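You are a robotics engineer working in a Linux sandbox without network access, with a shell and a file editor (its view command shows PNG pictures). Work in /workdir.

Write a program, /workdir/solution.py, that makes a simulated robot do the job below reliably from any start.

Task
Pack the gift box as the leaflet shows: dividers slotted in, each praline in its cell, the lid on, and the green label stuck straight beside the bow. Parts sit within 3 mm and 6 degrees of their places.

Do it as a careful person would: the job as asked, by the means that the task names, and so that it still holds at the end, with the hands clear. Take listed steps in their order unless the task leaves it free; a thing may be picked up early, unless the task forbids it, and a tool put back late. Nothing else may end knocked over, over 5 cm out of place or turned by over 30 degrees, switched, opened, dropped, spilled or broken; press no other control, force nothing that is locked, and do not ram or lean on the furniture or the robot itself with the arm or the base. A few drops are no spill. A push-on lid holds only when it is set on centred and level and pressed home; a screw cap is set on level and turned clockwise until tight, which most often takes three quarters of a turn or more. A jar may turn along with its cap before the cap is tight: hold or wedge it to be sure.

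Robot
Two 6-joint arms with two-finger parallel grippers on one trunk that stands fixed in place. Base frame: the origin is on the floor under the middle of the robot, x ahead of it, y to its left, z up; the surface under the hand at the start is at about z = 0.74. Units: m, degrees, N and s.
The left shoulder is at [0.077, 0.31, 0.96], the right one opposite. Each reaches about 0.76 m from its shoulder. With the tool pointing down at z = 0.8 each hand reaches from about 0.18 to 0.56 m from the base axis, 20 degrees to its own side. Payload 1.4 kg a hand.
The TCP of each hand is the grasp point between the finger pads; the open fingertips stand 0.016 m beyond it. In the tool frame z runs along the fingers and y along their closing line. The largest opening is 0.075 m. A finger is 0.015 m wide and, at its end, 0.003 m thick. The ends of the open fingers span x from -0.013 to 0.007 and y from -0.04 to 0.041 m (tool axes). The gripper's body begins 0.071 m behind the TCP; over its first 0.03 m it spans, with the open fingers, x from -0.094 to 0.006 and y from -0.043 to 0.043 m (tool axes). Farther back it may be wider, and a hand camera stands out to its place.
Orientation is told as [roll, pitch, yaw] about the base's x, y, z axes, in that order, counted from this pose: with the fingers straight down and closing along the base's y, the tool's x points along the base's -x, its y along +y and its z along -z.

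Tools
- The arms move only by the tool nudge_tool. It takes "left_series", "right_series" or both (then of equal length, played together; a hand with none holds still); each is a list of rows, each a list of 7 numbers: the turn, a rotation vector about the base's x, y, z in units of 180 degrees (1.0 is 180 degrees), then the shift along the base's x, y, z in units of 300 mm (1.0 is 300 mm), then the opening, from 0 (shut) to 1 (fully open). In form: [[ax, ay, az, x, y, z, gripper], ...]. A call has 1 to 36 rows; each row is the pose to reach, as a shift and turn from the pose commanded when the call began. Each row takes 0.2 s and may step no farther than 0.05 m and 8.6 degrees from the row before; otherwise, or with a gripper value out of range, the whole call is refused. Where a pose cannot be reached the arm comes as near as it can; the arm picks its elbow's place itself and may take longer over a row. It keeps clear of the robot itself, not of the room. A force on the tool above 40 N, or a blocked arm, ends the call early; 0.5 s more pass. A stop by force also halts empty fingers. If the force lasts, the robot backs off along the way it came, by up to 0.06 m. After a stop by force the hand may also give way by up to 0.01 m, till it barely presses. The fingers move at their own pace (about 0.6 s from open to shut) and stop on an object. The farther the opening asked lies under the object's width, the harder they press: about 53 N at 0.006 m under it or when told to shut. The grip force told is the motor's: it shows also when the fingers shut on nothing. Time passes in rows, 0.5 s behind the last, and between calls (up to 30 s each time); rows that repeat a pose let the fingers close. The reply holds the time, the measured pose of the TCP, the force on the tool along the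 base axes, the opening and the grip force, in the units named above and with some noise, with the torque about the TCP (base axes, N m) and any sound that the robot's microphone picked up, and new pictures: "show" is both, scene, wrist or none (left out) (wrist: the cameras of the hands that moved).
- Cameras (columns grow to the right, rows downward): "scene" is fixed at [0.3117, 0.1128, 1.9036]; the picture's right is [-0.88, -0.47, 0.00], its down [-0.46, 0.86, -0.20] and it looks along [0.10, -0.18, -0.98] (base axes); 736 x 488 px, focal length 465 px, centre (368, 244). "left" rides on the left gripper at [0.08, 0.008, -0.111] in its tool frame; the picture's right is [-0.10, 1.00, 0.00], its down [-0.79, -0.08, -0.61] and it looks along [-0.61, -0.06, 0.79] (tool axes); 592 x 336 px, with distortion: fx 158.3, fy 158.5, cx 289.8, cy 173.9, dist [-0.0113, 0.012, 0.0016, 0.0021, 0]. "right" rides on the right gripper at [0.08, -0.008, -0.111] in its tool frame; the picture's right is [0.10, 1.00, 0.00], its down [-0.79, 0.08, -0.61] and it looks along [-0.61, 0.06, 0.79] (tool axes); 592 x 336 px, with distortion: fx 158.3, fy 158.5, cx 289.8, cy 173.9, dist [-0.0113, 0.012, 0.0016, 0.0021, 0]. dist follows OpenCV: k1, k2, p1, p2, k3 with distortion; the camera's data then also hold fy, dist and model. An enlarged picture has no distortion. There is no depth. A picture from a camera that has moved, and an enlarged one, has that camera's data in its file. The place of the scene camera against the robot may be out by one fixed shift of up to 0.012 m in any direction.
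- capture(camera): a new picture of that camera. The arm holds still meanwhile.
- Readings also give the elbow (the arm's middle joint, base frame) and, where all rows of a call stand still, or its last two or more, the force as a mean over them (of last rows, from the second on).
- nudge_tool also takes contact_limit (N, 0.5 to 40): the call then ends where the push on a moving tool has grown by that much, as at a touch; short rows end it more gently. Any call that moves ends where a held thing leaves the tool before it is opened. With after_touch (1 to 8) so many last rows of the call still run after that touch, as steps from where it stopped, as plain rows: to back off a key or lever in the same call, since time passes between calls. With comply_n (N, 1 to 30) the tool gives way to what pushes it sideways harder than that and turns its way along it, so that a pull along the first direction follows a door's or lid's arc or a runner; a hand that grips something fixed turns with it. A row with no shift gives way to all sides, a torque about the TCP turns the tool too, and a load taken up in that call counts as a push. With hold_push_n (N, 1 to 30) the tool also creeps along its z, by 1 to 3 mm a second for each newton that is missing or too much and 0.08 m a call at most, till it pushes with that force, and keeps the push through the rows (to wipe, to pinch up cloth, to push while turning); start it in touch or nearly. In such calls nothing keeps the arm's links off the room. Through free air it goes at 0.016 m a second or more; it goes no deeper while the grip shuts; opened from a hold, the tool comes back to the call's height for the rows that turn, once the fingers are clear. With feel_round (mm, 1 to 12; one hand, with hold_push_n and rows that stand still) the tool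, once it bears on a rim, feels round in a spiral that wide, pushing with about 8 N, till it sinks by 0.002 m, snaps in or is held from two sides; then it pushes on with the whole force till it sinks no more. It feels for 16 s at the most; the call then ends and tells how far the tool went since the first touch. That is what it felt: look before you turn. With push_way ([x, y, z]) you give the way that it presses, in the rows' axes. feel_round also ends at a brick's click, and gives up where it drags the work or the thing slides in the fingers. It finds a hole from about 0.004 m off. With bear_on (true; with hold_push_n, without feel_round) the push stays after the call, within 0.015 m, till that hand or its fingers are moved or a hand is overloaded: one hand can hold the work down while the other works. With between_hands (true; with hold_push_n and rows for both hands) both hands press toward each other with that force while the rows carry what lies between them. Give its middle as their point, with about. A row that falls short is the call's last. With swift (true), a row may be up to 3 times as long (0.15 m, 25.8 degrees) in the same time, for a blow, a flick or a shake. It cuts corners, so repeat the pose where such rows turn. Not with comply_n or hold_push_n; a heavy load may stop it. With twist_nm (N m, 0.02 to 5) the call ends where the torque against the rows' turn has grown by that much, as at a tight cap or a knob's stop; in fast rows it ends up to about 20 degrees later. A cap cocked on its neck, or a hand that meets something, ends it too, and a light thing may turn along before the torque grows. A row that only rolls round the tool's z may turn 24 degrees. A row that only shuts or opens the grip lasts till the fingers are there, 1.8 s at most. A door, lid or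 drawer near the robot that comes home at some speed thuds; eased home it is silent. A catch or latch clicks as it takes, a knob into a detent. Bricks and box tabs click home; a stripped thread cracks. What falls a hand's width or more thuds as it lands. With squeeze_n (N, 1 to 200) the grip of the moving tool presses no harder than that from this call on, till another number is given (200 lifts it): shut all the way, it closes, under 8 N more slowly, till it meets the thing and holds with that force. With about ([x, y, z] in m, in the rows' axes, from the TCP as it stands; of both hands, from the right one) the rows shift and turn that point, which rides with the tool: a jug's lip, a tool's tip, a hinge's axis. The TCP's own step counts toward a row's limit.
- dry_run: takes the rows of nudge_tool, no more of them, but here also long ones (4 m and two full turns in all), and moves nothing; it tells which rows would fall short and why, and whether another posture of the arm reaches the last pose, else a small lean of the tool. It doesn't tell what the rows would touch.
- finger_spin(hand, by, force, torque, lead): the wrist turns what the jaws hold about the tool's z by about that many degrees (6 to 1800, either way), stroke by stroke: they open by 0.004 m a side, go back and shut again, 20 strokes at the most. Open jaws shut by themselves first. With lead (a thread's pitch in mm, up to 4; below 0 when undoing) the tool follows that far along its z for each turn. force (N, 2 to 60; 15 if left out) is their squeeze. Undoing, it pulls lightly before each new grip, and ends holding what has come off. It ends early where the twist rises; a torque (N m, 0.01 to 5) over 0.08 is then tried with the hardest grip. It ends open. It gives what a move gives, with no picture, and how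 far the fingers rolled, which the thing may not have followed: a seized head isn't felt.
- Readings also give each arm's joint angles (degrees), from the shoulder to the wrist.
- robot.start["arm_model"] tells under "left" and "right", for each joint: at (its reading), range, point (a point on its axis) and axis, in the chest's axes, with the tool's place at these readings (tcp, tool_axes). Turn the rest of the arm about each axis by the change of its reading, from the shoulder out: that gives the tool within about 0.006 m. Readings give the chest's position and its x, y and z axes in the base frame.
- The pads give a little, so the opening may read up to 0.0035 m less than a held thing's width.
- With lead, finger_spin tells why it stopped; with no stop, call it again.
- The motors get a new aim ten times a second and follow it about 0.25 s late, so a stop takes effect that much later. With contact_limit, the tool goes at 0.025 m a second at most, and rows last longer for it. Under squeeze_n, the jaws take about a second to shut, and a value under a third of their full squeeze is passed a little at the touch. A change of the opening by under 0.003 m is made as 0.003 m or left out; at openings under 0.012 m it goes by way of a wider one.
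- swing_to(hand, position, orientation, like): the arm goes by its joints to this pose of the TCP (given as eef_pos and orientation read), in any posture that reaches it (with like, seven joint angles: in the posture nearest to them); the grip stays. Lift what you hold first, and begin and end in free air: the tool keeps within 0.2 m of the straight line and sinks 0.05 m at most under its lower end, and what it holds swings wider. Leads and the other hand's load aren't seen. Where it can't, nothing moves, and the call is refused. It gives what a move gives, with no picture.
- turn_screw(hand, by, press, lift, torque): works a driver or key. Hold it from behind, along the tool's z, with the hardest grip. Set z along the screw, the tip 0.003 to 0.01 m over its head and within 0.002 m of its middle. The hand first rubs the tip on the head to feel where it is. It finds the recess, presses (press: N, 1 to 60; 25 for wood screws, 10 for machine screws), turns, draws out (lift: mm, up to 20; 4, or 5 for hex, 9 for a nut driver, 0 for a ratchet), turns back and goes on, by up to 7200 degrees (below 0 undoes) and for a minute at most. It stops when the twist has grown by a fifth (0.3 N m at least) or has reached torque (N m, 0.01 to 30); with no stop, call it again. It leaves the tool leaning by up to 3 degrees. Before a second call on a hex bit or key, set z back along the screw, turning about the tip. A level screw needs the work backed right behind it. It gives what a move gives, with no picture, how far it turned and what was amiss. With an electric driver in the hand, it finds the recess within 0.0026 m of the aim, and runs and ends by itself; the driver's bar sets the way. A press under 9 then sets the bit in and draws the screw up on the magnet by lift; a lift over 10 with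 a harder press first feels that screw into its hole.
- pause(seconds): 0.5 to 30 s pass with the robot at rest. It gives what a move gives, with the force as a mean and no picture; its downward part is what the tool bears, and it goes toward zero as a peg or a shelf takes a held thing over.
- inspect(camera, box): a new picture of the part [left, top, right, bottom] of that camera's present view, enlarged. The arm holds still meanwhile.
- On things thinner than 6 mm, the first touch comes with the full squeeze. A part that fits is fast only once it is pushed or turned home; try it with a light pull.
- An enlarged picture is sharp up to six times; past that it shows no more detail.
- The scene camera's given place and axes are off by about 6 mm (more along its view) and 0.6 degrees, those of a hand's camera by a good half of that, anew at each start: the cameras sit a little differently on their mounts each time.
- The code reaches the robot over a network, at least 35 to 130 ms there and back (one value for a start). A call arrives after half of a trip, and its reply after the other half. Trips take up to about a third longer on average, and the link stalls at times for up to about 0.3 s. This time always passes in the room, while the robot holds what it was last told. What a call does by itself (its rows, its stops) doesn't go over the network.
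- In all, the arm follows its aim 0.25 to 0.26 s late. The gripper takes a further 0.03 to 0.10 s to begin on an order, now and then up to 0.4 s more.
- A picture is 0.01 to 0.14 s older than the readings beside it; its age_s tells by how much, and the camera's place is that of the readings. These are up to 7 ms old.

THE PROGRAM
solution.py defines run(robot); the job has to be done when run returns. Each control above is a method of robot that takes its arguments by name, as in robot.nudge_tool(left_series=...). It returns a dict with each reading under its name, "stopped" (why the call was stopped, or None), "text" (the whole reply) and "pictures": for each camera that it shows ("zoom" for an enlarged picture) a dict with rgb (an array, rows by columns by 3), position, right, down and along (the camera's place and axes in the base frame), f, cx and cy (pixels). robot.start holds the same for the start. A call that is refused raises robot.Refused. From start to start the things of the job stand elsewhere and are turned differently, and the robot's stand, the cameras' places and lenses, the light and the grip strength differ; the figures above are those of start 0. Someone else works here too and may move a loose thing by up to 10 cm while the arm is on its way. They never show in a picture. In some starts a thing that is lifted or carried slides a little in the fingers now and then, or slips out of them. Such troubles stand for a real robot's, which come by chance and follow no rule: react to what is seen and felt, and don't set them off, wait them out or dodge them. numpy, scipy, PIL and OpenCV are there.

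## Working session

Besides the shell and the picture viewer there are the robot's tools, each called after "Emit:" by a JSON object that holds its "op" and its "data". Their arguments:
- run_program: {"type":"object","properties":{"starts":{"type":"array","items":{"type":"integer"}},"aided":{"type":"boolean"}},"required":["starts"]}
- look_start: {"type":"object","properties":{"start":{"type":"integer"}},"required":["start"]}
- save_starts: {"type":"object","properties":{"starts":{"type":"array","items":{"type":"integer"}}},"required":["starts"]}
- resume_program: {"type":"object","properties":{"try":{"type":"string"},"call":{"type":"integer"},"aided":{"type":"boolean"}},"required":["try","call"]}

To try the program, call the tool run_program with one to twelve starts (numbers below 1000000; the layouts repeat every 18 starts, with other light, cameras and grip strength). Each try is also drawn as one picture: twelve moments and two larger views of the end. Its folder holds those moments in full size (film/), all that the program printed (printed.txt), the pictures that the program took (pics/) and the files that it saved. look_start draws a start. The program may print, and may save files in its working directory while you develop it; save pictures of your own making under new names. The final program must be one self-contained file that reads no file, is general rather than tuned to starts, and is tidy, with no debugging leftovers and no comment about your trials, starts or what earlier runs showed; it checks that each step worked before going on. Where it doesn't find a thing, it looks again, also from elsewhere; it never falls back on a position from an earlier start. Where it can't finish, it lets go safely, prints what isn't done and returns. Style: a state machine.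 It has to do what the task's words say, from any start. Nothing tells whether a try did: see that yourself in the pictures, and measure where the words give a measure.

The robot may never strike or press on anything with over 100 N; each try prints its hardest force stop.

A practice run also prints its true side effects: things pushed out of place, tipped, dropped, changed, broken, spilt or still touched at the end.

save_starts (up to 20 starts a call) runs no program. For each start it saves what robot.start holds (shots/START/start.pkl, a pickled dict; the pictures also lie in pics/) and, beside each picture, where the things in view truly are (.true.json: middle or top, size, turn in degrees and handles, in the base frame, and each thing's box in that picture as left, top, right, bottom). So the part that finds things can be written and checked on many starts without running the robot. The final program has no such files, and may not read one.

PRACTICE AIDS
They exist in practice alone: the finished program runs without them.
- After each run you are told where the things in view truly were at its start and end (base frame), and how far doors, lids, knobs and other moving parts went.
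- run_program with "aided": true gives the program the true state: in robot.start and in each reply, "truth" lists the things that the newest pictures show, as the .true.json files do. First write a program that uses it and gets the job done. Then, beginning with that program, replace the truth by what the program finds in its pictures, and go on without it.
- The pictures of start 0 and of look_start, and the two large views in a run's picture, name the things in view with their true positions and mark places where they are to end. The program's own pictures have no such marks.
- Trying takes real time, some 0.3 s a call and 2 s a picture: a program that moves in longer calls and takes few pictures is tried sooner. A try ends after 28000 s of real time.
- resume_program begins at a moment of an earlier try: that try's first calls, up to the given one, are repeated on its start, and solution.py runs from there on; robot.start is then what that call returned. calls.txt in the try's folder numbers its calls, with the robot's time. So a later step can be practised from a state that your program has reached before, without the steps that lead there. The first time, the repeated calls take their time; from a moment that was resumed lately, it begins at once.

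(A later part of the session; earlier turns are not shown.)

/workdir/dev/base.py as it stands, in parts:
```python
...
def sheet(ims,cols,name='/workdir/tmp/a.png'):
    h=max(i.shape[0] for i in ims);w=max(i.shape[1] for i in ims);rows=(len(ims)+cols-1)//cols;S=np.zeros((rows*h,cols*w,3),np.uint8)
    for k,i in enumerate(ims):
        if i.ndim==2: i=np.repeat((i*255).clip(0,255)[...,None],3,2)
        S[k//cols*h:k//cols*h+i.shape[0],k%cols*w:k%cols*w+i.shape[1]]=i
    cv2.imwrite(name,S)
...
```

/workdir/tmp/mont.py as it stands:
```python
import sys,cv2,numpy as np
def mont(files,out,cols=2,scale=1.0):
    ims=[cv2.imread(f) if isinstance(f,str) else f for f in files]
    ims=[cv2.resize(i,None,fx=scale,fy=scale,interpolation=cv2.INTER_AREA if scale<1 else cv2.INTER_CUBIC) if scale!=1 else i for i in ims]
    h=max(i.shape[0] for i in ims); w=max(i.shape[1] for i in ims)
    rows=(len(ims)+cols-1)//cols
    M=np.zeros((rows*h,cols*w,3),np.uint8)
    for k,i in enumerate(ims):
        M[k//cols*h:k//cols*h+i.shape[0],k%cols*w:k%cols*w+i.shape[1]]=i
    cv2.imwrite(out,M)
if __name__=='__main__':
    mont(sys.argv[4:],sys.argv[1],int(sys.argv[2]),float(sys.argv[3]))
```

```bash
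cd /workdir; cat src/h_job.py dev/trace.py dev/base.py
```

```text
# ---------------------------------------------------------------------------- the job

WORK_POSE = (0.355, -0.16, 150)
PLATE_OPENING = 0.02
DIVIDER_GRIP = 0.0085
ATTEMPTS = 6


class Packer(Workplace):
    """The states of the job. Each does one step, checks it and returns the next state."""

    def start(self):
        for arm in (self.left, self.right):
            arm.swing(resting_pose(arm))
        self.parked = {"left", "right"}
        return self.calibrate_right

    def calibrate_right(self):
        self.calibrate(self.right)
        return self.survey_near

    def survey_near(self):
        self.find(RACK)
        self.find(LID)
        for point in ((0.46, 0.0), (0.3, -0.03)):
            self.note_pralines(self.overview(self.right, point))
        LOG([(p.kind.name[0], V(p.pose)[:2]) for p in self.loose])  #DEV
        return self.set_box

    def approach(self, arm, shape, grip):
        """Brings the open fingers round a plate of a known thing, after a last look from just above."""
        arm.grip = PLATE_OPENING / FULL_OPENING
        self.travel(arm, raised(self.known[shape] @ grip, 0.03))
        for _ in range(4):
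            if self.measure(arm, shape) < 0.007:
                target = self.known[shape] @ grip
                arm.line(raised(target, 0.018), raised(target, 0.001), step=0.008)
                arm.settle(target, 0.0007, 0.001)
                return
            arm.line(raised(self.known[shape] @ grip, 0.03))
        raise Setback("the %s keeps moving" % shape.name)

    def pinch(self, arm, thickness, what):
        width = arm.close()
        LOG("pinch", width)  #DEV
        if not thickness - 0.0015 < width < thickness + 0.002:
            raise Setback("the fingers missed the " + what)

    def let_go(self, arm, opening=0.01, rise=0.04):
        arm.open_to(opening)
        arm.line(raised(arm.pose, rise), step=0.01)

    def set_box(self):
        """Carries the empty box by a wall to a free place that suits both arms."""
        arm, box, others = self.right, self.known[BOX], self.solids(BOX)[1:]
        x, y, yaw = WORK_POSE
        places = [(norm([dx / 0.04, dy / 0.05, turn / 20]) ** 2, pose((x + dx, y + dy, TABLE), UP * (yaw + turn)))
                  for dx in np.arange(-0.015, 0.05, 0.015) for dy in np.arange(-0.06, 0.1, 0.015)
                  for turn in range(-10, 31, 10)]
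        place = cheapest(places, lambda option: option[0] + 3 * crowding(
            clearance(option[1], footprint(BOX), others), 0.05), "find room for the box")[1]
        walls = [shift(y=side * (BOX_WIDTH - WALL) / 2) for side in (-1, 1)]
        options = [(wall @ plate_grip(along, BOX_HEIGHT - 0.012, tilt, turn), place @ rot_z(flip), tilt)
                   for wall in walls for along in (-PITCH / 2, PITCH / 2) for tilt in range(0, 41, 10)
                   for turn in (0, 180) for flip in (0, 180)]
        solids = self.solids(BOX)
        grip, place, _ = cheapest(options, lambda option: option[2] / 60 + sum(
            self.cost(arm, frame @ option[0], PLATE_OPENING, solids) for frame in (box, option[1])), "take the box")
        self.approach(arm, BOX, grip)
        self.pinch(arm, WALL, "box")
        self.travel(arm, raised(place @ grip, 0.012), np.c_[apply(inv(grip), footprint(BOX)[:, :3]), footprint(BOX)[:, 3]],
                    (BOX,), 0.79)
        self.known[BOX] = arm.pose @ inv(grip)
        self.measure(arm, BOX)
        arm.line(place @ inv(self.known[BOX]) @ arm.pose, step=0.004)
        self.let_go(arm, PLATE_OPENING)
        self.known[BOX] = place @ rot_z(wrap(yaw - yaw_of(place)) // 180 * 0 + (180 if abs(wrap(yaw - yaw_of(place))) > 90 else 0))
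        self.measure(arm, BOX)
        if gap(self.known[BOX], place)[0] > 0.015:
            raise Setback("the box is not at its working place")
        return self.calibrate_left

    def calibrate_left(self):
        self.calibrate(self.left)
        return self.slot_divider

    def divider_grips(self, divider, rack):
        """Ways to move a divider from its slot to its place: (cost, grip, place in the box's frame)."""
        arm, solids, options = self.right, self.solids(divider), []
        spots = (-PITCH / 2, PITCH / 2) if divider is LONG_DIVIDER else (-0.016, -0.012, 0.012, 0.016)
        for along, tilt, turn in product(spots, range(-10, 36, 5), (0, 180)):
            grip = plate_grip(along, DIVIDER_GRIP, tilt, turn)
            taking = abs(tilt) / 40 + self.cost(arm, rack @ divider.slot @ grip, PLATE_OPENING, [ROBOT_BASE])
            for place in (divider.place, divider.place @ rot_z(180)) if np.isfinite(taking) else ():
                options.append((taking + self.cost(arm, self.known[BOX] @ place @ grip, 0.008, solids, 0.005), grip, place))
        return options

    def slot_divider(self):
        arm = self.right
        divider = next(part for part in (LONG_DIVIDER, *SHORT_DIVIDERS) if part not in self.slotted)
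        cost, grip, place = cheapest(self.divider_grips(divider, self.known[RACK]), lambda option: option[0], "reach a divider")
        LOG("divider", round(cost, 2), V(grip), V(place))  #DEV
        self.approach(arm, RACK, divider.slot @ grip)
        self.pinch(arm, DIVIDER_THICKNESS, "divider")
        arm.line(raised(arm.pose, 0.012), step=0.003)
        self.carried = divider, inv(grip), place
        return self.show_divider

    def show_divider(self):
        """The left camera measures from the side how the divider sits in the right hand."""
        arm, eye = self.right, self.left
        divider, held, place = self.carried
        point = self.known[BOX][:3, 3] + UP * 0.11
        shown = pose(point, UP * (eye.model.azimuth(point) + 90))
        tool = cheapest([shown @ rot_z(turn) @ inv(held) for turn in (0, 180)], arm.model.strain, "show a divider")
        self.travel(arm, tool, None, (divider,), 0.81)
        self.travel(eye, eye.facing(point, 64) @ shift(0.035, 0, -0.15), alone=False)
        view = eye.look(apply(arm.pose @ held, cuboid(*divider.size)), 0.02)
        plate = track(view, divider.edges, arm.pose @ held, (0.01, 0.006, 0.01, 1, 10, 2), (40, 24, 12, 6, 3, 2))
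        fingers = track(view, pinching_edges, at(apply(plate.pose, inv(held)[:3, 3]), arm.pose),
                        (0.008, 0.0003, 0.008, 0.2, 1, 0.2), (20, 12, 6, 3, 2))
        grip = inv(plate.pose) @ fingers.pose
        LOG("shown %.2f %.2f" % (plate.share, fingers.share), V(grip @ held), V(inv(arm.pose) @ fingers.pose))  #DEV
        turn = rotation_vector(grip @ held)[1]
        self.carried = divider, inv(at(grip[:3, 3] * (1, 0, 1), rot_y(turn) @ inv(held))), place
        return self.insert_divider

    def insert_divider(self):
        """Dips one end under the rim, feels the wall with it, levels the divider and pushes it home."""
        arm = self.right
        divider, held, place = self.carried
        half, way = divider.length / 2, np.sign(apply(inv(held), arm.mount[:3, 3])[0])
        slant, dip = (3.5, 0.005) if divider is LONG_DIVIDER else (5, 0.003)

        def tool(along, depth, angle):
            """The tool with the divider's lower corner, the one by the camera, this far under the rim."""
            corner = shift(way * (half + along), 0, BOX_HEIGHT - FLOOR - depth)
            return self.known[BOX] @ place @ corner @ rot_y(way * angle) @ shift(-way * half) @ inv(held)
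        self.travel(arm, tool(-0.003, -0.012, slant), None, (divider,), 0.81)
        self.measure(arm, BOX)
        arm.settle(tool(-0.003, -0.005, slant), 0.0007)
        for stage in (tool(-0.003, dip, slant), tool(0.002, dip, slant), tool(0.002, 0.007, 0), None, tool(0, 0.026, 0), tool(0, 0.034, 0)):
            if stage is None:
                stage = tool(0, 0.007, 0); arm.settle(stage, 0.0007)
            else:
                arm.line(stage, step=0.003)
            LOG(V(inv(arm.pose @ held) @ stage @ held), arm.readings["right_ft_force"])  #DEV
        SCENE(self, apply(self.known[BOX] @ place, UP * .02), divider.length)  #DEV
        arm.line(tool(0, 0.026, 0))
        self.let_go(arm, 0.008, 0.05)
        self.slotted.append(divider)
        return self.slot_divider if len(self.slotted) < 6 else None


def run(robot):
    robot = WATCH(robot)  #DEV
    job = Packer(robot)
    state, setbacks = job.start, 0
    job, state = RESUME(robot, job, state)  #DEV
    while state:
        CHECKPOINT(robot, job, state)  #DEV
        state = state()


# ---- dev only
import pickle, time, os, io
np.set_printoptions(precision=2, suppress=True, linewidth=200)
VIEWS = []; COUNT = [0]; DEV = {}
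def NOTE_VIEW(view, picture, gains):
    view.index = DEV['robot'].calls
    pickle.dump(dict(pic={k: v for k, v in picture.items()}, camera=view.camera, tool=view.tool, opening=view.opening, gains=gains), open('v%03d.pkl' % view.index, 'wb'))
def TRACE(view, points, found, misses, seen):
    im = view.rgb[:, :, ::-1].clip(0,255).astype(np.uint8).copy()
    for q, m in zip(found, misses): im[int(round(q[1])), int(round(q[0]))] = (0, 255, 0) if abs(m) < .9 else (255, 0, 255)
    COUNT[0] += 1; cv2.imwrite('t%03d_%03d.jpg' % (view.index, COUNT[0]), im, [1, 93])
def V(T): return np.round(as_vector(T) * ([1e3] * 3 + [1] * 3), 1).tolist()
def LOG(*a):
    with open('log.txt', 'a') as f: print('[%d]' % DEV['robot'].calls, *a, file=f)
class WATCH:
    def __init__(self, robot): self.inner, self.calls, self.start, self.Refused = robot, 0, robot.start, robot.Refused; DEV['robot'] = self
    def __getattr__(self, name):
        def call(**k):
            self.calls += 1; r = getattr(self.inner, name)(**k)
            if r.get('stopped'): LOG('STOPPED', r['stopped'])
            for line in r['text'].splitlines():
                if not line.startswith(('time_s', 'left_', 'right_', 'chest', 'left joints allow', 'right joints allow', 'taken')) and name != 'inspect': LOG('TEXT', line[:200])
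            return r
        return call
def FIXED():
    d = {k: v for k, v in globals().items() if isinstance(v, (Shape, Divider))}
    d.update({'K%d' % i: v for i, v in enumerate(KINDS)}); d.update({'C%d' % i: v for i, v in enumerate(CELLS)}); d.update({'S%d' % i: v for i, v in enumerate(SHORT_DIVIDERS)})
    d.update({k: v for k, v in globals().items() if isinstance(v, type) and v.__module__ == Shape.__module__}); d['robot'] = DEV['robot']
    return d
def CHECKPOINT(robot, job, state):
    ids = {id(v): k for k, v in FIXED().items()}
    class P(pickle.Pickler):
        def persistent_id(self, o): return ids.get(id(o))
    LOG('STATE', state.__name__, job.left.readings.get('time_s'), round(time.time() - DEV.setdefault('t0', time.time())))
    with open('ck%03d.pkl' % robot.calls, 'wb') as f: P(f, 2).dump((job, state.__name__, robot.calls))
def RESUME(robot, job, state):
    if not os.path.exists('/workdir/dev/resume.txt') or robot.start.get('time_s') == 0: return job, state
    fixed = FIXED()
    class U(pickle.Unpickler):
        def persistent_load(self, k): return fixed[k]
    path, *name = open('/workdir/dev/resume.txt').read().split()
    old, was, robot.calls = U(open(path, 'rb')).load()
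    for k, v in job.__dict__.items(): old.__dict__.setdefault(k, v)
    return old, getattr(old, name[0] if name else was)
def SHOT(arm, points, border=.01): return arm.look(points, border)
def SCENE(job, P, size):
    r = DEV['robot']
    if 'scene' not in DEV: DEV['scene'] = View(r.capture(camera='scene')['pictures']['scene'])
    v = DEV['scene']; u = v.project(P); w = max(30, .65 * size * v.focal / norm(P - v.camera[:3, 3])); u = np.clip(u, [w, w * .663], v.size - [w, w * .663])
    p = r.inspect(camera='scene', box=[int(x) for x in (u[0] - w, u[1] - w * .663, u[0] + w, u[1] + w * .663)])['pictures']['zoom']
    cv2.imwrite('s%03d.png' % r.calls, p['rgb'][:, :, ::-1])
# loads the src modules into the caller's namespace: exec(open('/workdir/dev/base.py').read())
import glob,pickle,json,sys,time
for _f in sorted(glob.glob('/workdir/src/*.py')): exec(compile(open(_f).read(),_f,'exec'))
np.set_printoptions(precision=2,suppress=True,linewidth=200)
LAST={}
def TRACE(view,points,found,misses,seen): LAST.update(view=view,points=points,found=found,misses=misses,seen=seen)
def drawn(k=1,box=None):
    im=cv2.resize(LAST['view'].rgb[:,:,::-1].clip(0,255).astype(np.uint8),None,fx=k,fy=k,interpolation=cv2.INTER_CUBIC)
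    for q,m in zip(LAST['found'],LAST['misses']): cv2.circle(im,tuple(int(round(c)) for c in (q+.5)*k-.5),1 if k>1 else 0,(0,255,0) if abs(m)<.9 else (255,0,255),-1)
    return im if box is None else im[box[1]*k:box[3]*k,box[0]*k:box[2]*k]
def read_pose(rd,h):
    r,p,y=rd[h+'_orientation']; return at(rd[h+'_eef_pos'],rot_z(y)@rot_y(p)@rot_x(r)@FINGERS_DOWN)
def sheet(ims,cols,name='/workdir/tmp/a.png'):
    h=max(i.shape[0] for i in ims);w=max(i.shape[1] for i in ims);rows=(len(ims)+cols-1)//cols;S=np.zeros((rows*h,cols*w,3),np.uint8)
    for k,i in enumerate(ims):
        if i.ndim==2: i=np.repeat((i*255).clip(0,255)[...,None],3,2)
        S[k//cols*h:k//cols*h+i.shape[0],k%cols*w:k%cols*w+i.shape[1]]=i
    cv2.imwrite(name,S)
def NOTE_VIEW(v,p,g): pass
def LOG(*a): pass
def V(T): return np.round(as_vector(T)*([1e3]*3+[1]*3),1).tolist()
def load(run,k):
    d=pickle.load(open(glob.glob('/workdir/runs/%s*/v%03d.pkl'%(run,k))[0],'rb'));return View(d['pic'],d['camera'],d['tool'],d['opening'],d.get('gains',1.))
def ck(run,n):
    class R: calls=0
    fixed={k:v for k,v in globals().items() if isinstance(v,(Shape,Divider)) or isinstance(v,type)}
    fixed.update({'K%d'%i:v for i,v in enumerate(KINDS)});fixed.update({'C%d'%i:v for i,v in enumerate(CELLS)});fixed.update({'S%d'%i:v for i,v in enumerate(SHORT_DIVIDERS)});fixed['robot']=R()
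    class U(pickle.Unpickler):
        def persistent_load(self,k): return fixed[k]
    return U(open(glob.glob('/workdir/runs/%s*/ck%03d.pkl'%(run,n))[0],'rb')).load()[0]
def img(v,k=1,gain=1): return cv2.resize((v.rgb[:,:,::-1]*gain).clip(0,255).astype(np.uint8),None,fx=k,fy=k,interpolation=cv2.INTER_CUBIC)
def wire(im,v,T,size,col=(255,255,0),k=1):
    c=cuboid(*size);p=((v.project(apply(T,c))+.5)*k-.5)*16
    for i in range(8):
        for b in (1,2,4):
            if not i&b: cv2.line(im,tuple(int(x) for x in p[i]),tuple(int(x) for x in p[i|b]),col,1,cv2.LINE_AA,4)
    return im
```

Emit:
{"op": "resume_program", "data": {"try": "018_start8", "call": 59}}

```text
start 8: the program ran to its end; ended at 516 s after 173 calls; force stops 0; side effects: none; picture: runs/019_start8/film.png
truly, at the start (base frame, m): praline box middle [0.39, -0.141, 0.756], turned 58.0 degrees; long divider middle [0.587, -0.408, 0.752], turned -60.0 degrees; short divider middle [0.464, -0.364, 0.752], turned 30.0 degrees; short divider middle [0.49, -0.407, 0.752], turned 30.0 degrees; short divider middle [0.515, -0.45, 0.752], turned 30.0 degrees; short divider middle [0.54, -0.493, 0.752], turned 30.0 degrees; short divider middle [0.566, -0.536, 0.752], turned 30.0 degrees; dark dome praline middle [0.488, 0.151, 0.756], turned -90.0 degrees; dark dome praline middle [0.478, 0.096, 0.756], turned -87.0 degrees; white nut praline middle [0.666, 0.287, 0.749], turned 34.0 degrees; white nut praline middle [0.72, 0.213, 0.749], turned 92.0 degrees; square milk praline middle [0.466, 0.283, 0.755], turned -40.0 degrees; square milk praline middle [0.41, 0.111, 0.75], turned -170.0 degrees; pink fluted praline middle [0.577, 0.156, 0.756], turned 22.0 degrees;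 pink fluted praline middle [0.545, 0.094, 0.756], turned -90.0 degrees; green pistachio praline middle [0.692, 0.114, 0.75], turned 154.0 degrees
truly, at the end (base frame, m): praline box middle [0.355, -0.165, 0.756], turned -30.0 degrees; long divider middle [0.356, -0.165, 0.753], turned -30.0 degrees; short divider middle [0.424, -0.204, 0.753], turned 60.0 degrees; short divider middle [0.389, -0.185, 0.753], turned 60.0 degrees; short divider middle [0.356, -0.165, 0.753], turned 60.0 degrees; short divider middle [0.322, -0.146, 0.753], turned 60.0 degrees; short divider middle [0.288, -0.126, 0.752], turned 60.0 degrees; dark dome praline middle [0.488, 0.151, 0.756], turned -90.0 degrees; dark dome praline middle [0.478, 0.096, 0.756], turned -87.0 degrees; white nut praline middle [0.666, 0.287, 0.749], turned 34.0 degrees; white nut praline middle [0.72, 0.213, 0.749], turned 92.0 degrees; square milk praline middle [0.41, 0.111, 0.75], turned -170.0 degrees; pink fluted praline middle [0.577, 0.156, 0.756], turned 22.0 degrees; pink fluted praline middle [0.545, 0.094, 0.756], turned -90.0 degrees; green pistachio praline middle [0.692, 0.114, 0.75], turned 154.0 degrees; green pistachio praline middle [0.627, 0.025, 0.75], turned -163.0 degrees
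```

```bash
cd /workdir/runs/019_start8; cat log.txt; ls | head -100
```

```text
[59] STATE slot_divider 167.7 0
[59] divider 0.44 [23.6, -0.0, 25.5, 178.5, -0.0, -23.5] [0.0, 0.0, 4.0, 0.0, 0.0, 0.0]
[62] measure rack 0.64 [535.2, -430.4, 737.5, -0.3, 0.2, 30.3]
[70] pinch 0.0012
[71] STATE show_divider 192.1 13
[74] shown 0.80 0.80 [4.7, -0.2, -3.4, 0.1, 0.7, 0.9] [2.4, -2.2, 0.2, 0.0, -1.0, -0.0]
[74] STATE insert_divider 202.7 22
[77] measure box 0.51 [354.2, -159.7, 741.0, 0.2, -0.0, 150.7]
[79] [-0.5, -1.9, -0.1, -0.2, 0.2, 0.3] [0.3, -0.4, 0.1]
[80] [2.0, 1.1, -1.2, 0.3, -0.4, 0.2] [0.6, 0.0, -0.6]
[81] [1.6, 0.6, 0.2, -0.1, -0.3, -0.3] [0.2, -0.2, -0.2]
[82] [-0.3, 0.4, 0.4, -0.1, -0.1, -0.0] [-0.4, -0.1, -0.3]
[83] [0.5, 0.8, -7.5, -0.1, -0.1, -0.1] [-1.3, -0.1, 6.7]
[84] [0.7, 1.4, -14.7, 0.1, -0.2, -0.1] [-1.9, -1.2, 15.9]
[89] STATE slot_divider 232.7 47
[89] divider 0.11 [12.0, 0.0, 24.5, 0.0, 180.0, 0.0] [0.0, 0.0, 4.0, 0.0, 0.0, -90.0]
[91] measure rack 0.77 [536.2, -433.1, 736.4, 0.6, 1.2, 30.4]
[95] pinch 0.0012
[96] STATE show_divider 247.4 56
[99] shown 0.76 0.82 [0.5, -0.0, 0.3, 0.0, 2.3, 0.1] [1.7, -1.5, -0.5, 0.0, -1.6, 0.0]
[99] STATE insert_divider 257.5 65
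[102] measure box 0.83 [353.0, -158.4, 740.7, 0.5, -0.3, 150.2]
[109] [1.5, -0.6, 1.5, -0.2, -0.3, 0.0] [0.9, 0.3, -1.4]
[110] [-0.5, 0.5, 0.3, 0.0, 0.1, -0.2] [0.7, 0.7, -0.2]
[111] [0.6, -1.1, -0.3, -0.3, -0.1, 0.2] [-1.4, -0.3, 0.7]
[114] [0.5, 0.2, -0.0, 0.2, 0.2, 0.1] [1.4, 0.3, -0.1]
[115] [1.2, -0.4, -0.8, -0.1, -0.1, 0.1] [-1.5, -0.6, 0.5]
[116] [0.9, 0.1, -7.8, 0.0, -0.0, 0.1] [-0.6, -0.2, 4.2]
[120] STATE slot_divider 293.4 99
[120] divider 0.0 [12.0, 0.0, 24.5, 0.0, 180.0, 0.0] [-39.0, 0.0, 4.0, 0.0, 0.0, -90.0]
[122] measure rack 0.76 [535.3, -432.8, 736.4, 0.5, 1.2, 30.4]
[125] pinch 0.0012
[126] STATE show_divider 304.5 107
[129] shown 0.80 0.86 [0.3, -0.0, -0.4, -0.0, 0.1, -0.1] [0.9, -1.6, -1.1, 0.0, -1.5, -0.0]
[129] STATE insert_divider 313.6 115
[132] measure box 0.85 [352.8, -159.9, 740.8, 0.6, -0.5, 150.5]
[135] [0.1, -0.5, 0.5, -0.2, -0.0, 0.0] [0.5, 0.3, 1.1]
[136] [-1.6, -0.5, 0.7, 0.0, 0.1, 0.2] [1.0, 1.4, -1.3]
[137] [0.3, 0.7, 1.0, -0.1, 0.3, 0.2] [-0.6, -0.2, 0.0]
[141] [0.6, 0.1, 0.7, 0.2, 0.3, -0.1] [0.4, -0.2, -0.3]
[142] [3.2, -0.9, -1.0, -0.0, -0.2, 0.4] [-0.6, 0.1, 1.0]
[143] [2.3, -1.5, -8.3, -0.2, -0.5, 0.2] [0.5, 0.1, 4.6]
[147] STATE slot_divider 345.6 146
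[147] divider 0.33 [-18.8, 0.0, 25.3, 0.0, 170.0, 0.0] [39.0, 0.0, 4.0, 0.0, 0.0, -90.0]
[149] measure rack 0.98 [537.0, -431.4, 736.8, 0.5, 0.5, 30.0]
[152] pinch 0.0012
[153] STATE show_divider 357.1 154
[156] shown 0.79 0.83 [0.7, 0.1, -1.9, -0.0, -0.5, 0.2] [1.3, -1.7, 0.6, 0.0, -1.5, 0.0]
[156] STATE insert_divider 367.4 163
[159] measure box 0.75 [350.7, -161.6, 740.6, 0.5, -0.6, 150.1]
[165] [2.1, -0.3, 1.2, -0.1, -0.3, 0.1] [-0.1, 0.7, -0.9]
[166] [-0.9, 0.5, -0.7, 0.1, 0.3, -0.1] [1.4, -0.3, -0.2]
[167] [1.0, -0.5, 0.8, 0.0, -0.0, -0.2] [0.0, -0.2, 0.6]
[170] [0.2, 0.2, 0.8, 0.2, 0.5, 0.2] [0.7, 0.2, 0.0]
[171] [0.8, -0.5, -2.2, -0.0, 0.1, 0.1] [-1.7, -1.0, 2.6]
[172] [0.8, 0.0, -9.2, -0.0, 0.1, 0.1] [-3.4, -0.6, 8.7]
[176] STATE slot_divider 402.6 194
[176] divider 0.0 [12.0, 0.0, 24.5, 0.0, 180.0, 0.0] [-78.0, 0.0, 4.0, 0.0, 0.0, -90.0]
[178] measure rack 0.95 [534.0, -432.7, 736.2, 0.3, 0.7, 30.0]
[180] pinch 0.0012
[181] STATE show_divider 412.7 201
[184] shown 0.71 0.85 [-0.5, 0.0, -3.1, -0.0, -0.3, -0.3] [1.9, -1.2, -0.3, 0.0, -1.5, 0.0]
[184] STATE insert_divider 421.6 208
[187] measure box 0.82 [351.6, -162.2, 740.9, 0.7, -0.7, 150.4]
[192] [-1.7, 1.5, -0.5, 0.5, 0.4, -0.2] [0.1, 0.9, -0.8]
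[193] [-1.0, -0.1, -1.0, -0.1, 0.2, -0.2] [-0.6, -0.7, 0.5]
[194] [-0.8, -1.3, -0.8, -0.1, 0.4, -0.0] [-2.1, -0.5, -0.2]
[195] [0.2, 0.7, -0.8, 0.5, 0.5, 0.1] [-2.1, -0.6, 0.3]
[196] [1.0, -0.2, -1.1, -0.2, -0.2, 0.2] [0.7, 0.5, 0.2]
[197] [1.5, 0.6, -8.4, 0.0, -0.4, 0.2] [-0.7, 0.1, 4.3]
[201] STATE slot_divider 453.2 238
[201] divider 0.88 [-21.5, 0.0, 25.6, 0.0, 160.0, 0.0] [78.0, 0.0, 4.0, 0.0, 0.0, -90.0]
[203] measure rack 0.98 [538.8, -431.0, 737.4, 0.6, 0.5, 30.2]
[211] pinch 0.0012
[212] STATE show_divider 472.9 248
[215] shown 0.80 0.79 [2.4, 0.2, -3.3, -0.1, -0.4, 0.5] [2.0, -2.5, 0.6, 0.0, -1.9, -0.0]
[215] STATE insert_divider 484.9 258
[218] measure box 0.60 [350.7, -164.1, 740.4, 0.4, -0.5, 149.8]
[222] [2.0, -1.4, 1.2, -0.1, -0.3, -0.1] [-0.2, 0.0, 0.5]
[223] [-0.6, 0.7, -2.1, 0.3, 0.3, 0.2] [0.6, 0.7, 0.8]
[224] [-0.2, 0.7, 0.4, 0.1, 0.3, 0.0] [0.1, 0.3, 0.0]
[226] [-0.3, 0.4, 0.1, 0.3, 0.6, 0.1] [1.1, 0.3, 0.2]
[227] [0.7, 0.4, -3.3, -0.0, 0.2, 0.1] [-2.8, -0.1, 4.6]
[228] [-0.5, 0.0, -9.8, -0.0, 0.3, 0.1] [-4.2, -2.8, 17.2]
calls.txt
ck059.pkl
ck071.pkl
ck074.pkl
ck089.pkl
ck096.pkl
ck099.pkl
ck120.pkl
ck126.pkl
ck129.pkl
ck147.pkl
ck153.pkl
ck156.pkl
ck176.pkl
ck181.pkl
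ck184.pkl
ck201.pkl
ck212.pkl
ck215.pkl
film
film.png
log.txt
pics
printed.txt
s086.png
s117.png
s144.png
s173.png
s198.png
s229.png
solution.py
t062_001.jpg
t074_002.jpg
t074_003.jpg
t077_004.jpg
t091_005.jpg
t099_006.jpg
t099_007.jpg
t102_008.jpg
t122_009.jpg
t129_010.jpg
t129_011.jpg
t132_012.jpg
t149_013.jpg
t156_014.jpg
t156_015.jpg
t159_016.jpg
t178_017.jpg
t184_018.jpg
t184_019.jpg
t187_020.jpg
t203_021.jpg
t215_022.jpg
t215_023.jpg
t218_024.jpg
v062.pkl
v074.pkl
v077.pkl
v085.pkl
v091.pkl
v099.pkl
v102.pkl
v122.pkl
v129.pkl
v132.pkl
v149.pkl
v156.pkl
v159.pkl
v178.pkl
v184.pkl
v187.pkl
v203.pkl
v215.pkl
v218.pkl
```

View /workdir/runs/019_start8/film.png

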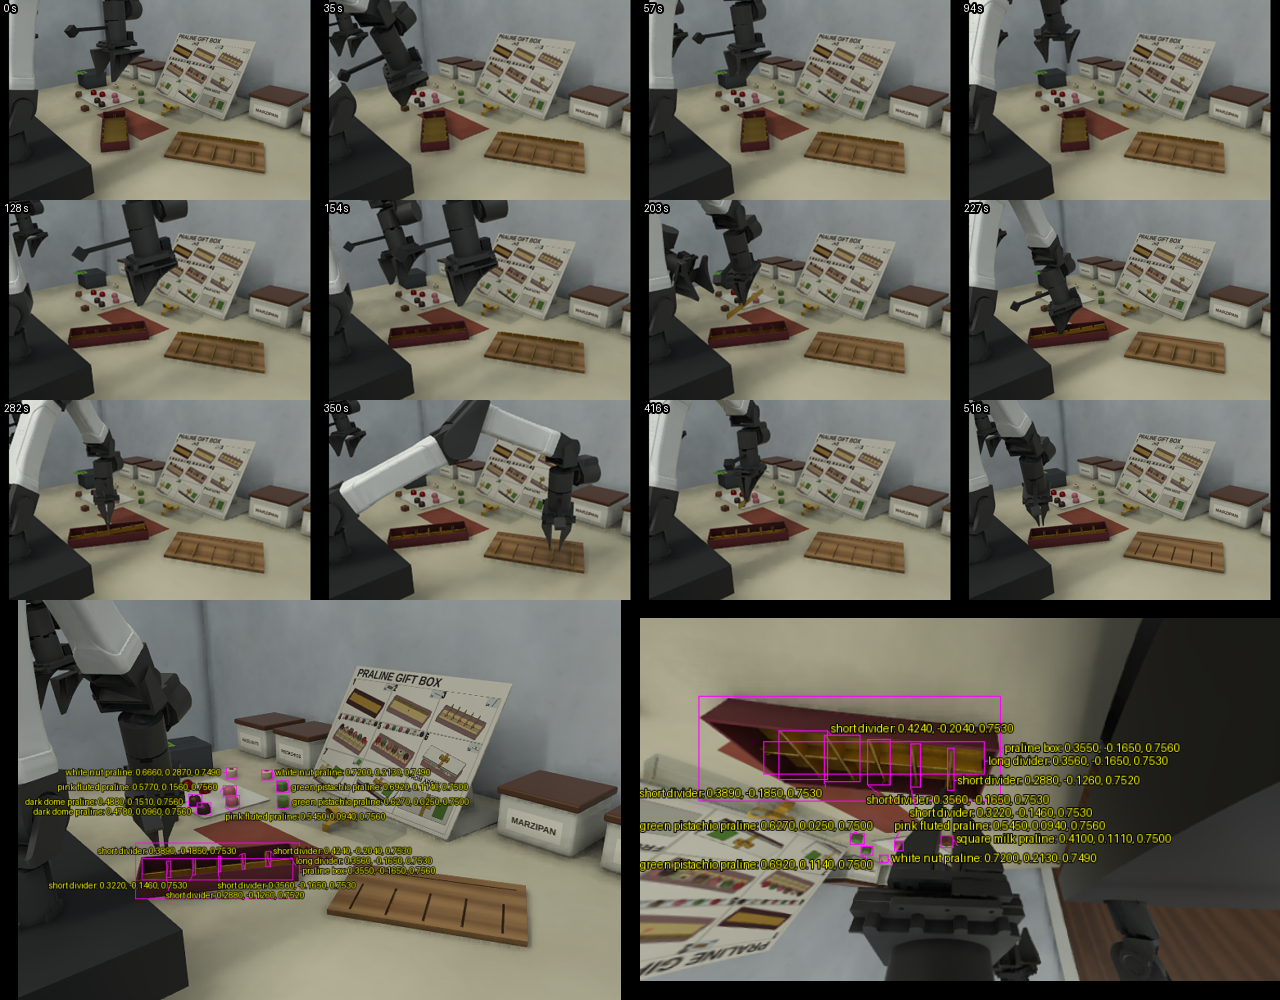

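```bash
cd /workdir/runs/019_start8; python3 ../../tmp/mont.py ../../tmp/a.png 2 1 s086.png s117.png t074_002.jpg t074_003.jpg t099_006.jpg t099_007.jpg
```

```text
(no output)
```

View /workdir/tmp/a.png

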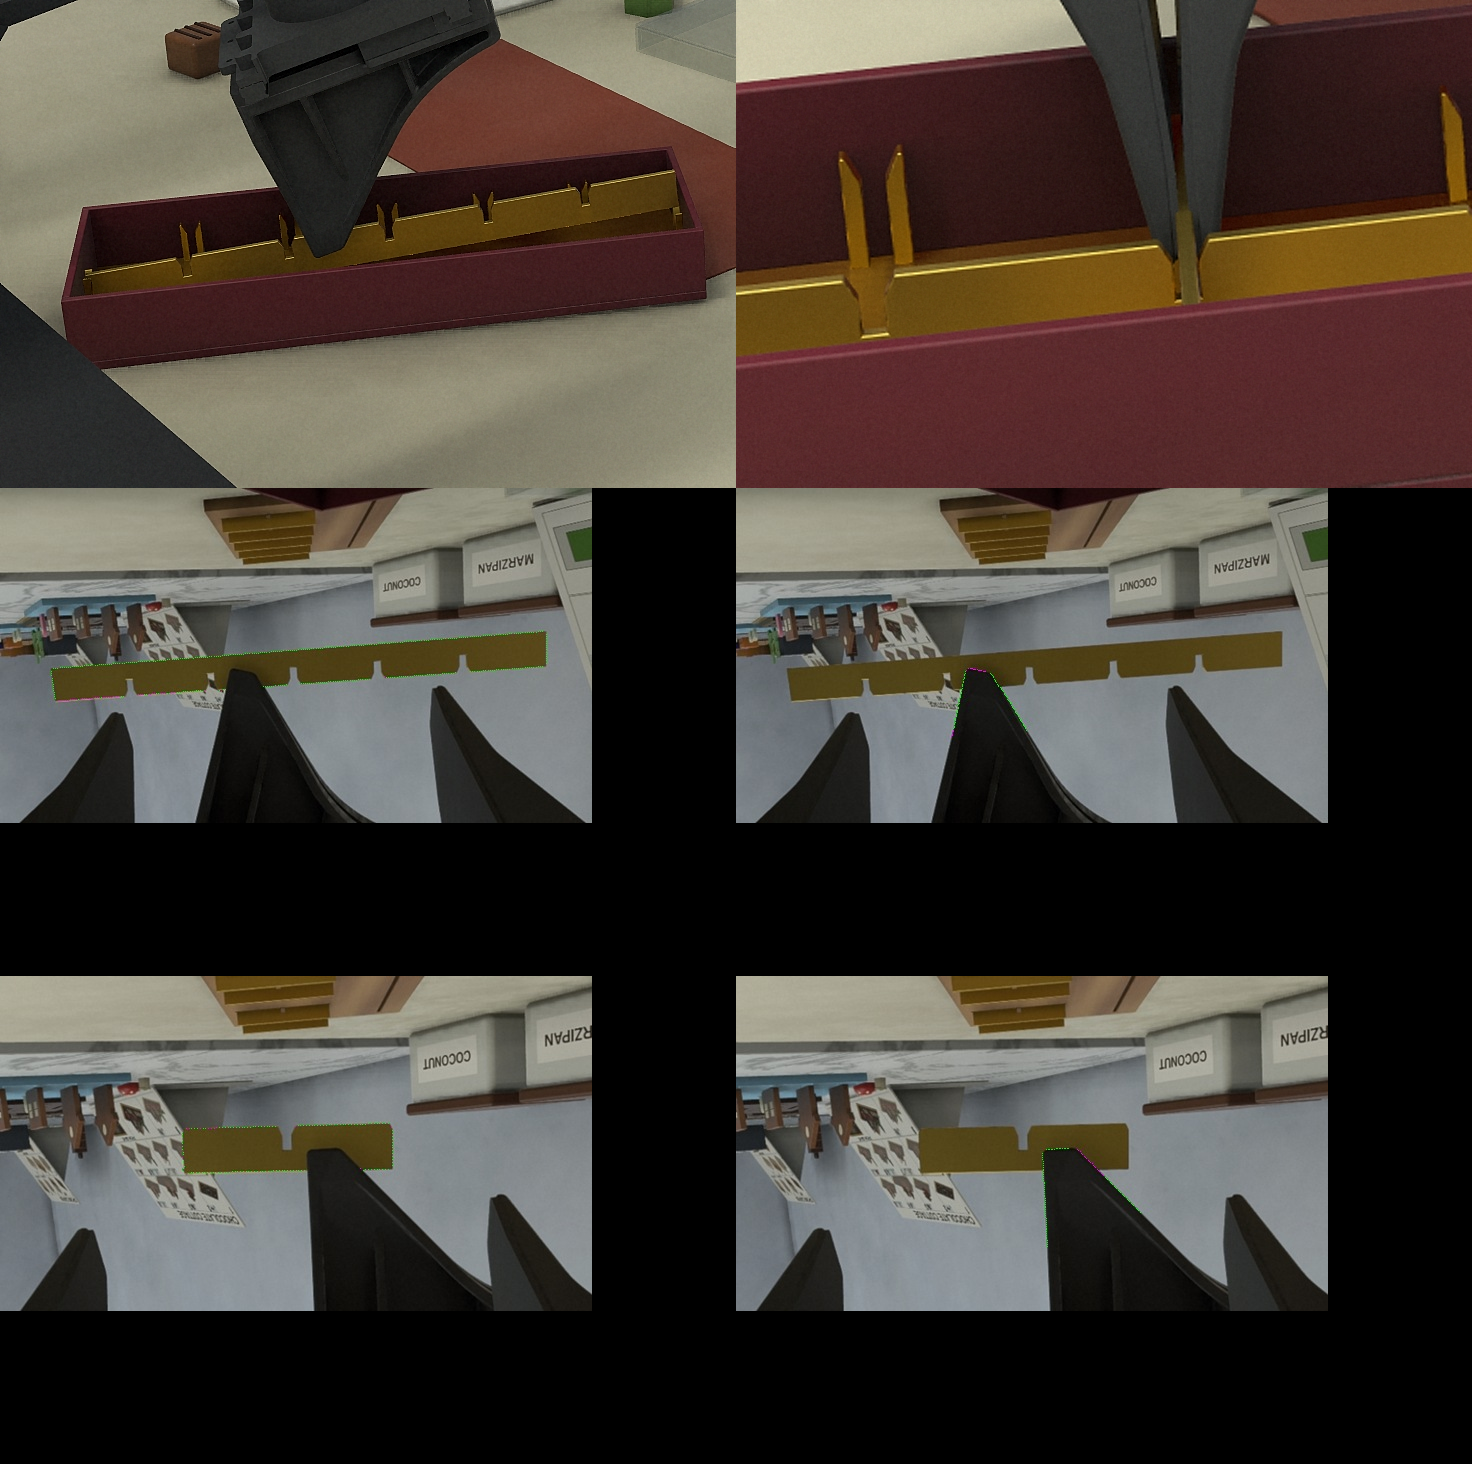

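```bash
cd /workdir; cat > tmp/x.py <<'E'
exec(open('/workdir/dev/base.py').read())
s=cv2.imread('runs/019_start8/s086.png')
a=cv2.resize(s[150:262,590:736],None,fx=3,fy=3,interpolation=cv2.INTER_CUBIC)
b=cv2.resize(s[200:312,50:196],None,fx=3,fy=3,interpolation=cv2.INTER_CUBIC)
sheet([a,b,cv2.imread('runs/019_start8/t077_004.jpg'),cv2.imread('runs/019_start8/t102_008.jpg')],2)
E
python3 tmp/x.py
```

```text
(no output)
```

View /workdir/tmp/a.png

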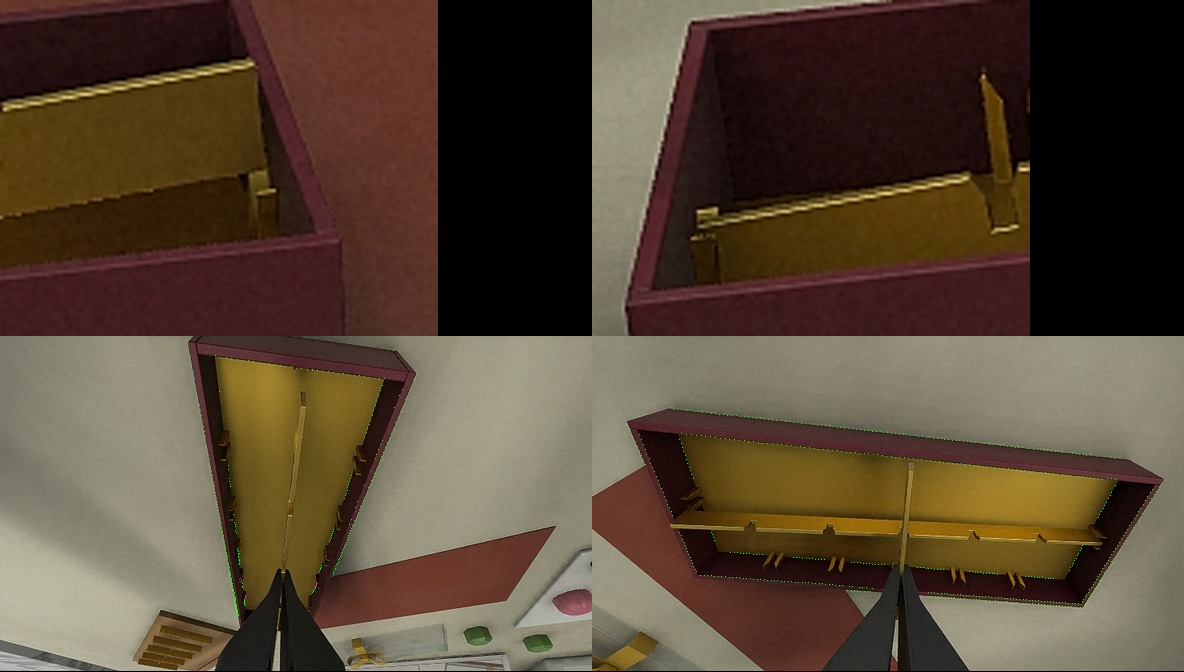

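```bash
cd /workdir; ls runs/006_start8 runs/006_start8/pics | head -70; head -5 runs/019_start8/calls.txt; tail -3 runs/019_start8/calls.txt
```

```text
runs/006_start8:
calls.txt
d0.png
d1.png
disp.png
fa.png
fb.png
film
film.png
l0.png
lid.png
log.pkl
own1.png
own2.png
p0.png
pics
pr1.png
pr2.png
printed.txt
r0.png
rack1.png
rack2.png
solution.py

runs/006_start8/pics:
000_left.json
000_left.png
000_right.json
000_right.png
000_scene.json
000_scene.png
001_zoom.json
001_zoom.png
002_zoom.json
002_zoom.png
003_zoom.json
003_zoom.png
004_zoom.json
004_zoom.png
005_zoom.json
005_zoom.png
006_zoom.json
006_zoom.png
010_zoom.json
010_zoom.png
015_zoom.json
015_zoom.png
016_zoom.json
016_zoom.png
018_zoom.json
018_zoom.png
023_zoom.json
023_zoom.png
027_zoom.json
027_zoom.png
032_zoom.json
032_zoom.png
040_zoom.json
040_zoom.png
048_zoom.json
048_zoom.png
1 1.0 s swing_to
2 2.2 s swing_to
3 3.0 s nudge_tool
4 7.0 s nudge_tool
5 7.0 s inspect
230 511.9 s nudge_tool
231 513.6 s nudge_tool
232 516.0 s nudge_tool
```

```bash
cd /workdir/runs/006_start8; python3 ../../tmp/mont.py ../../tmp/a.png 2 1 pr1.png pr2.png lid.png p0.png
```

```text
(no output)
```

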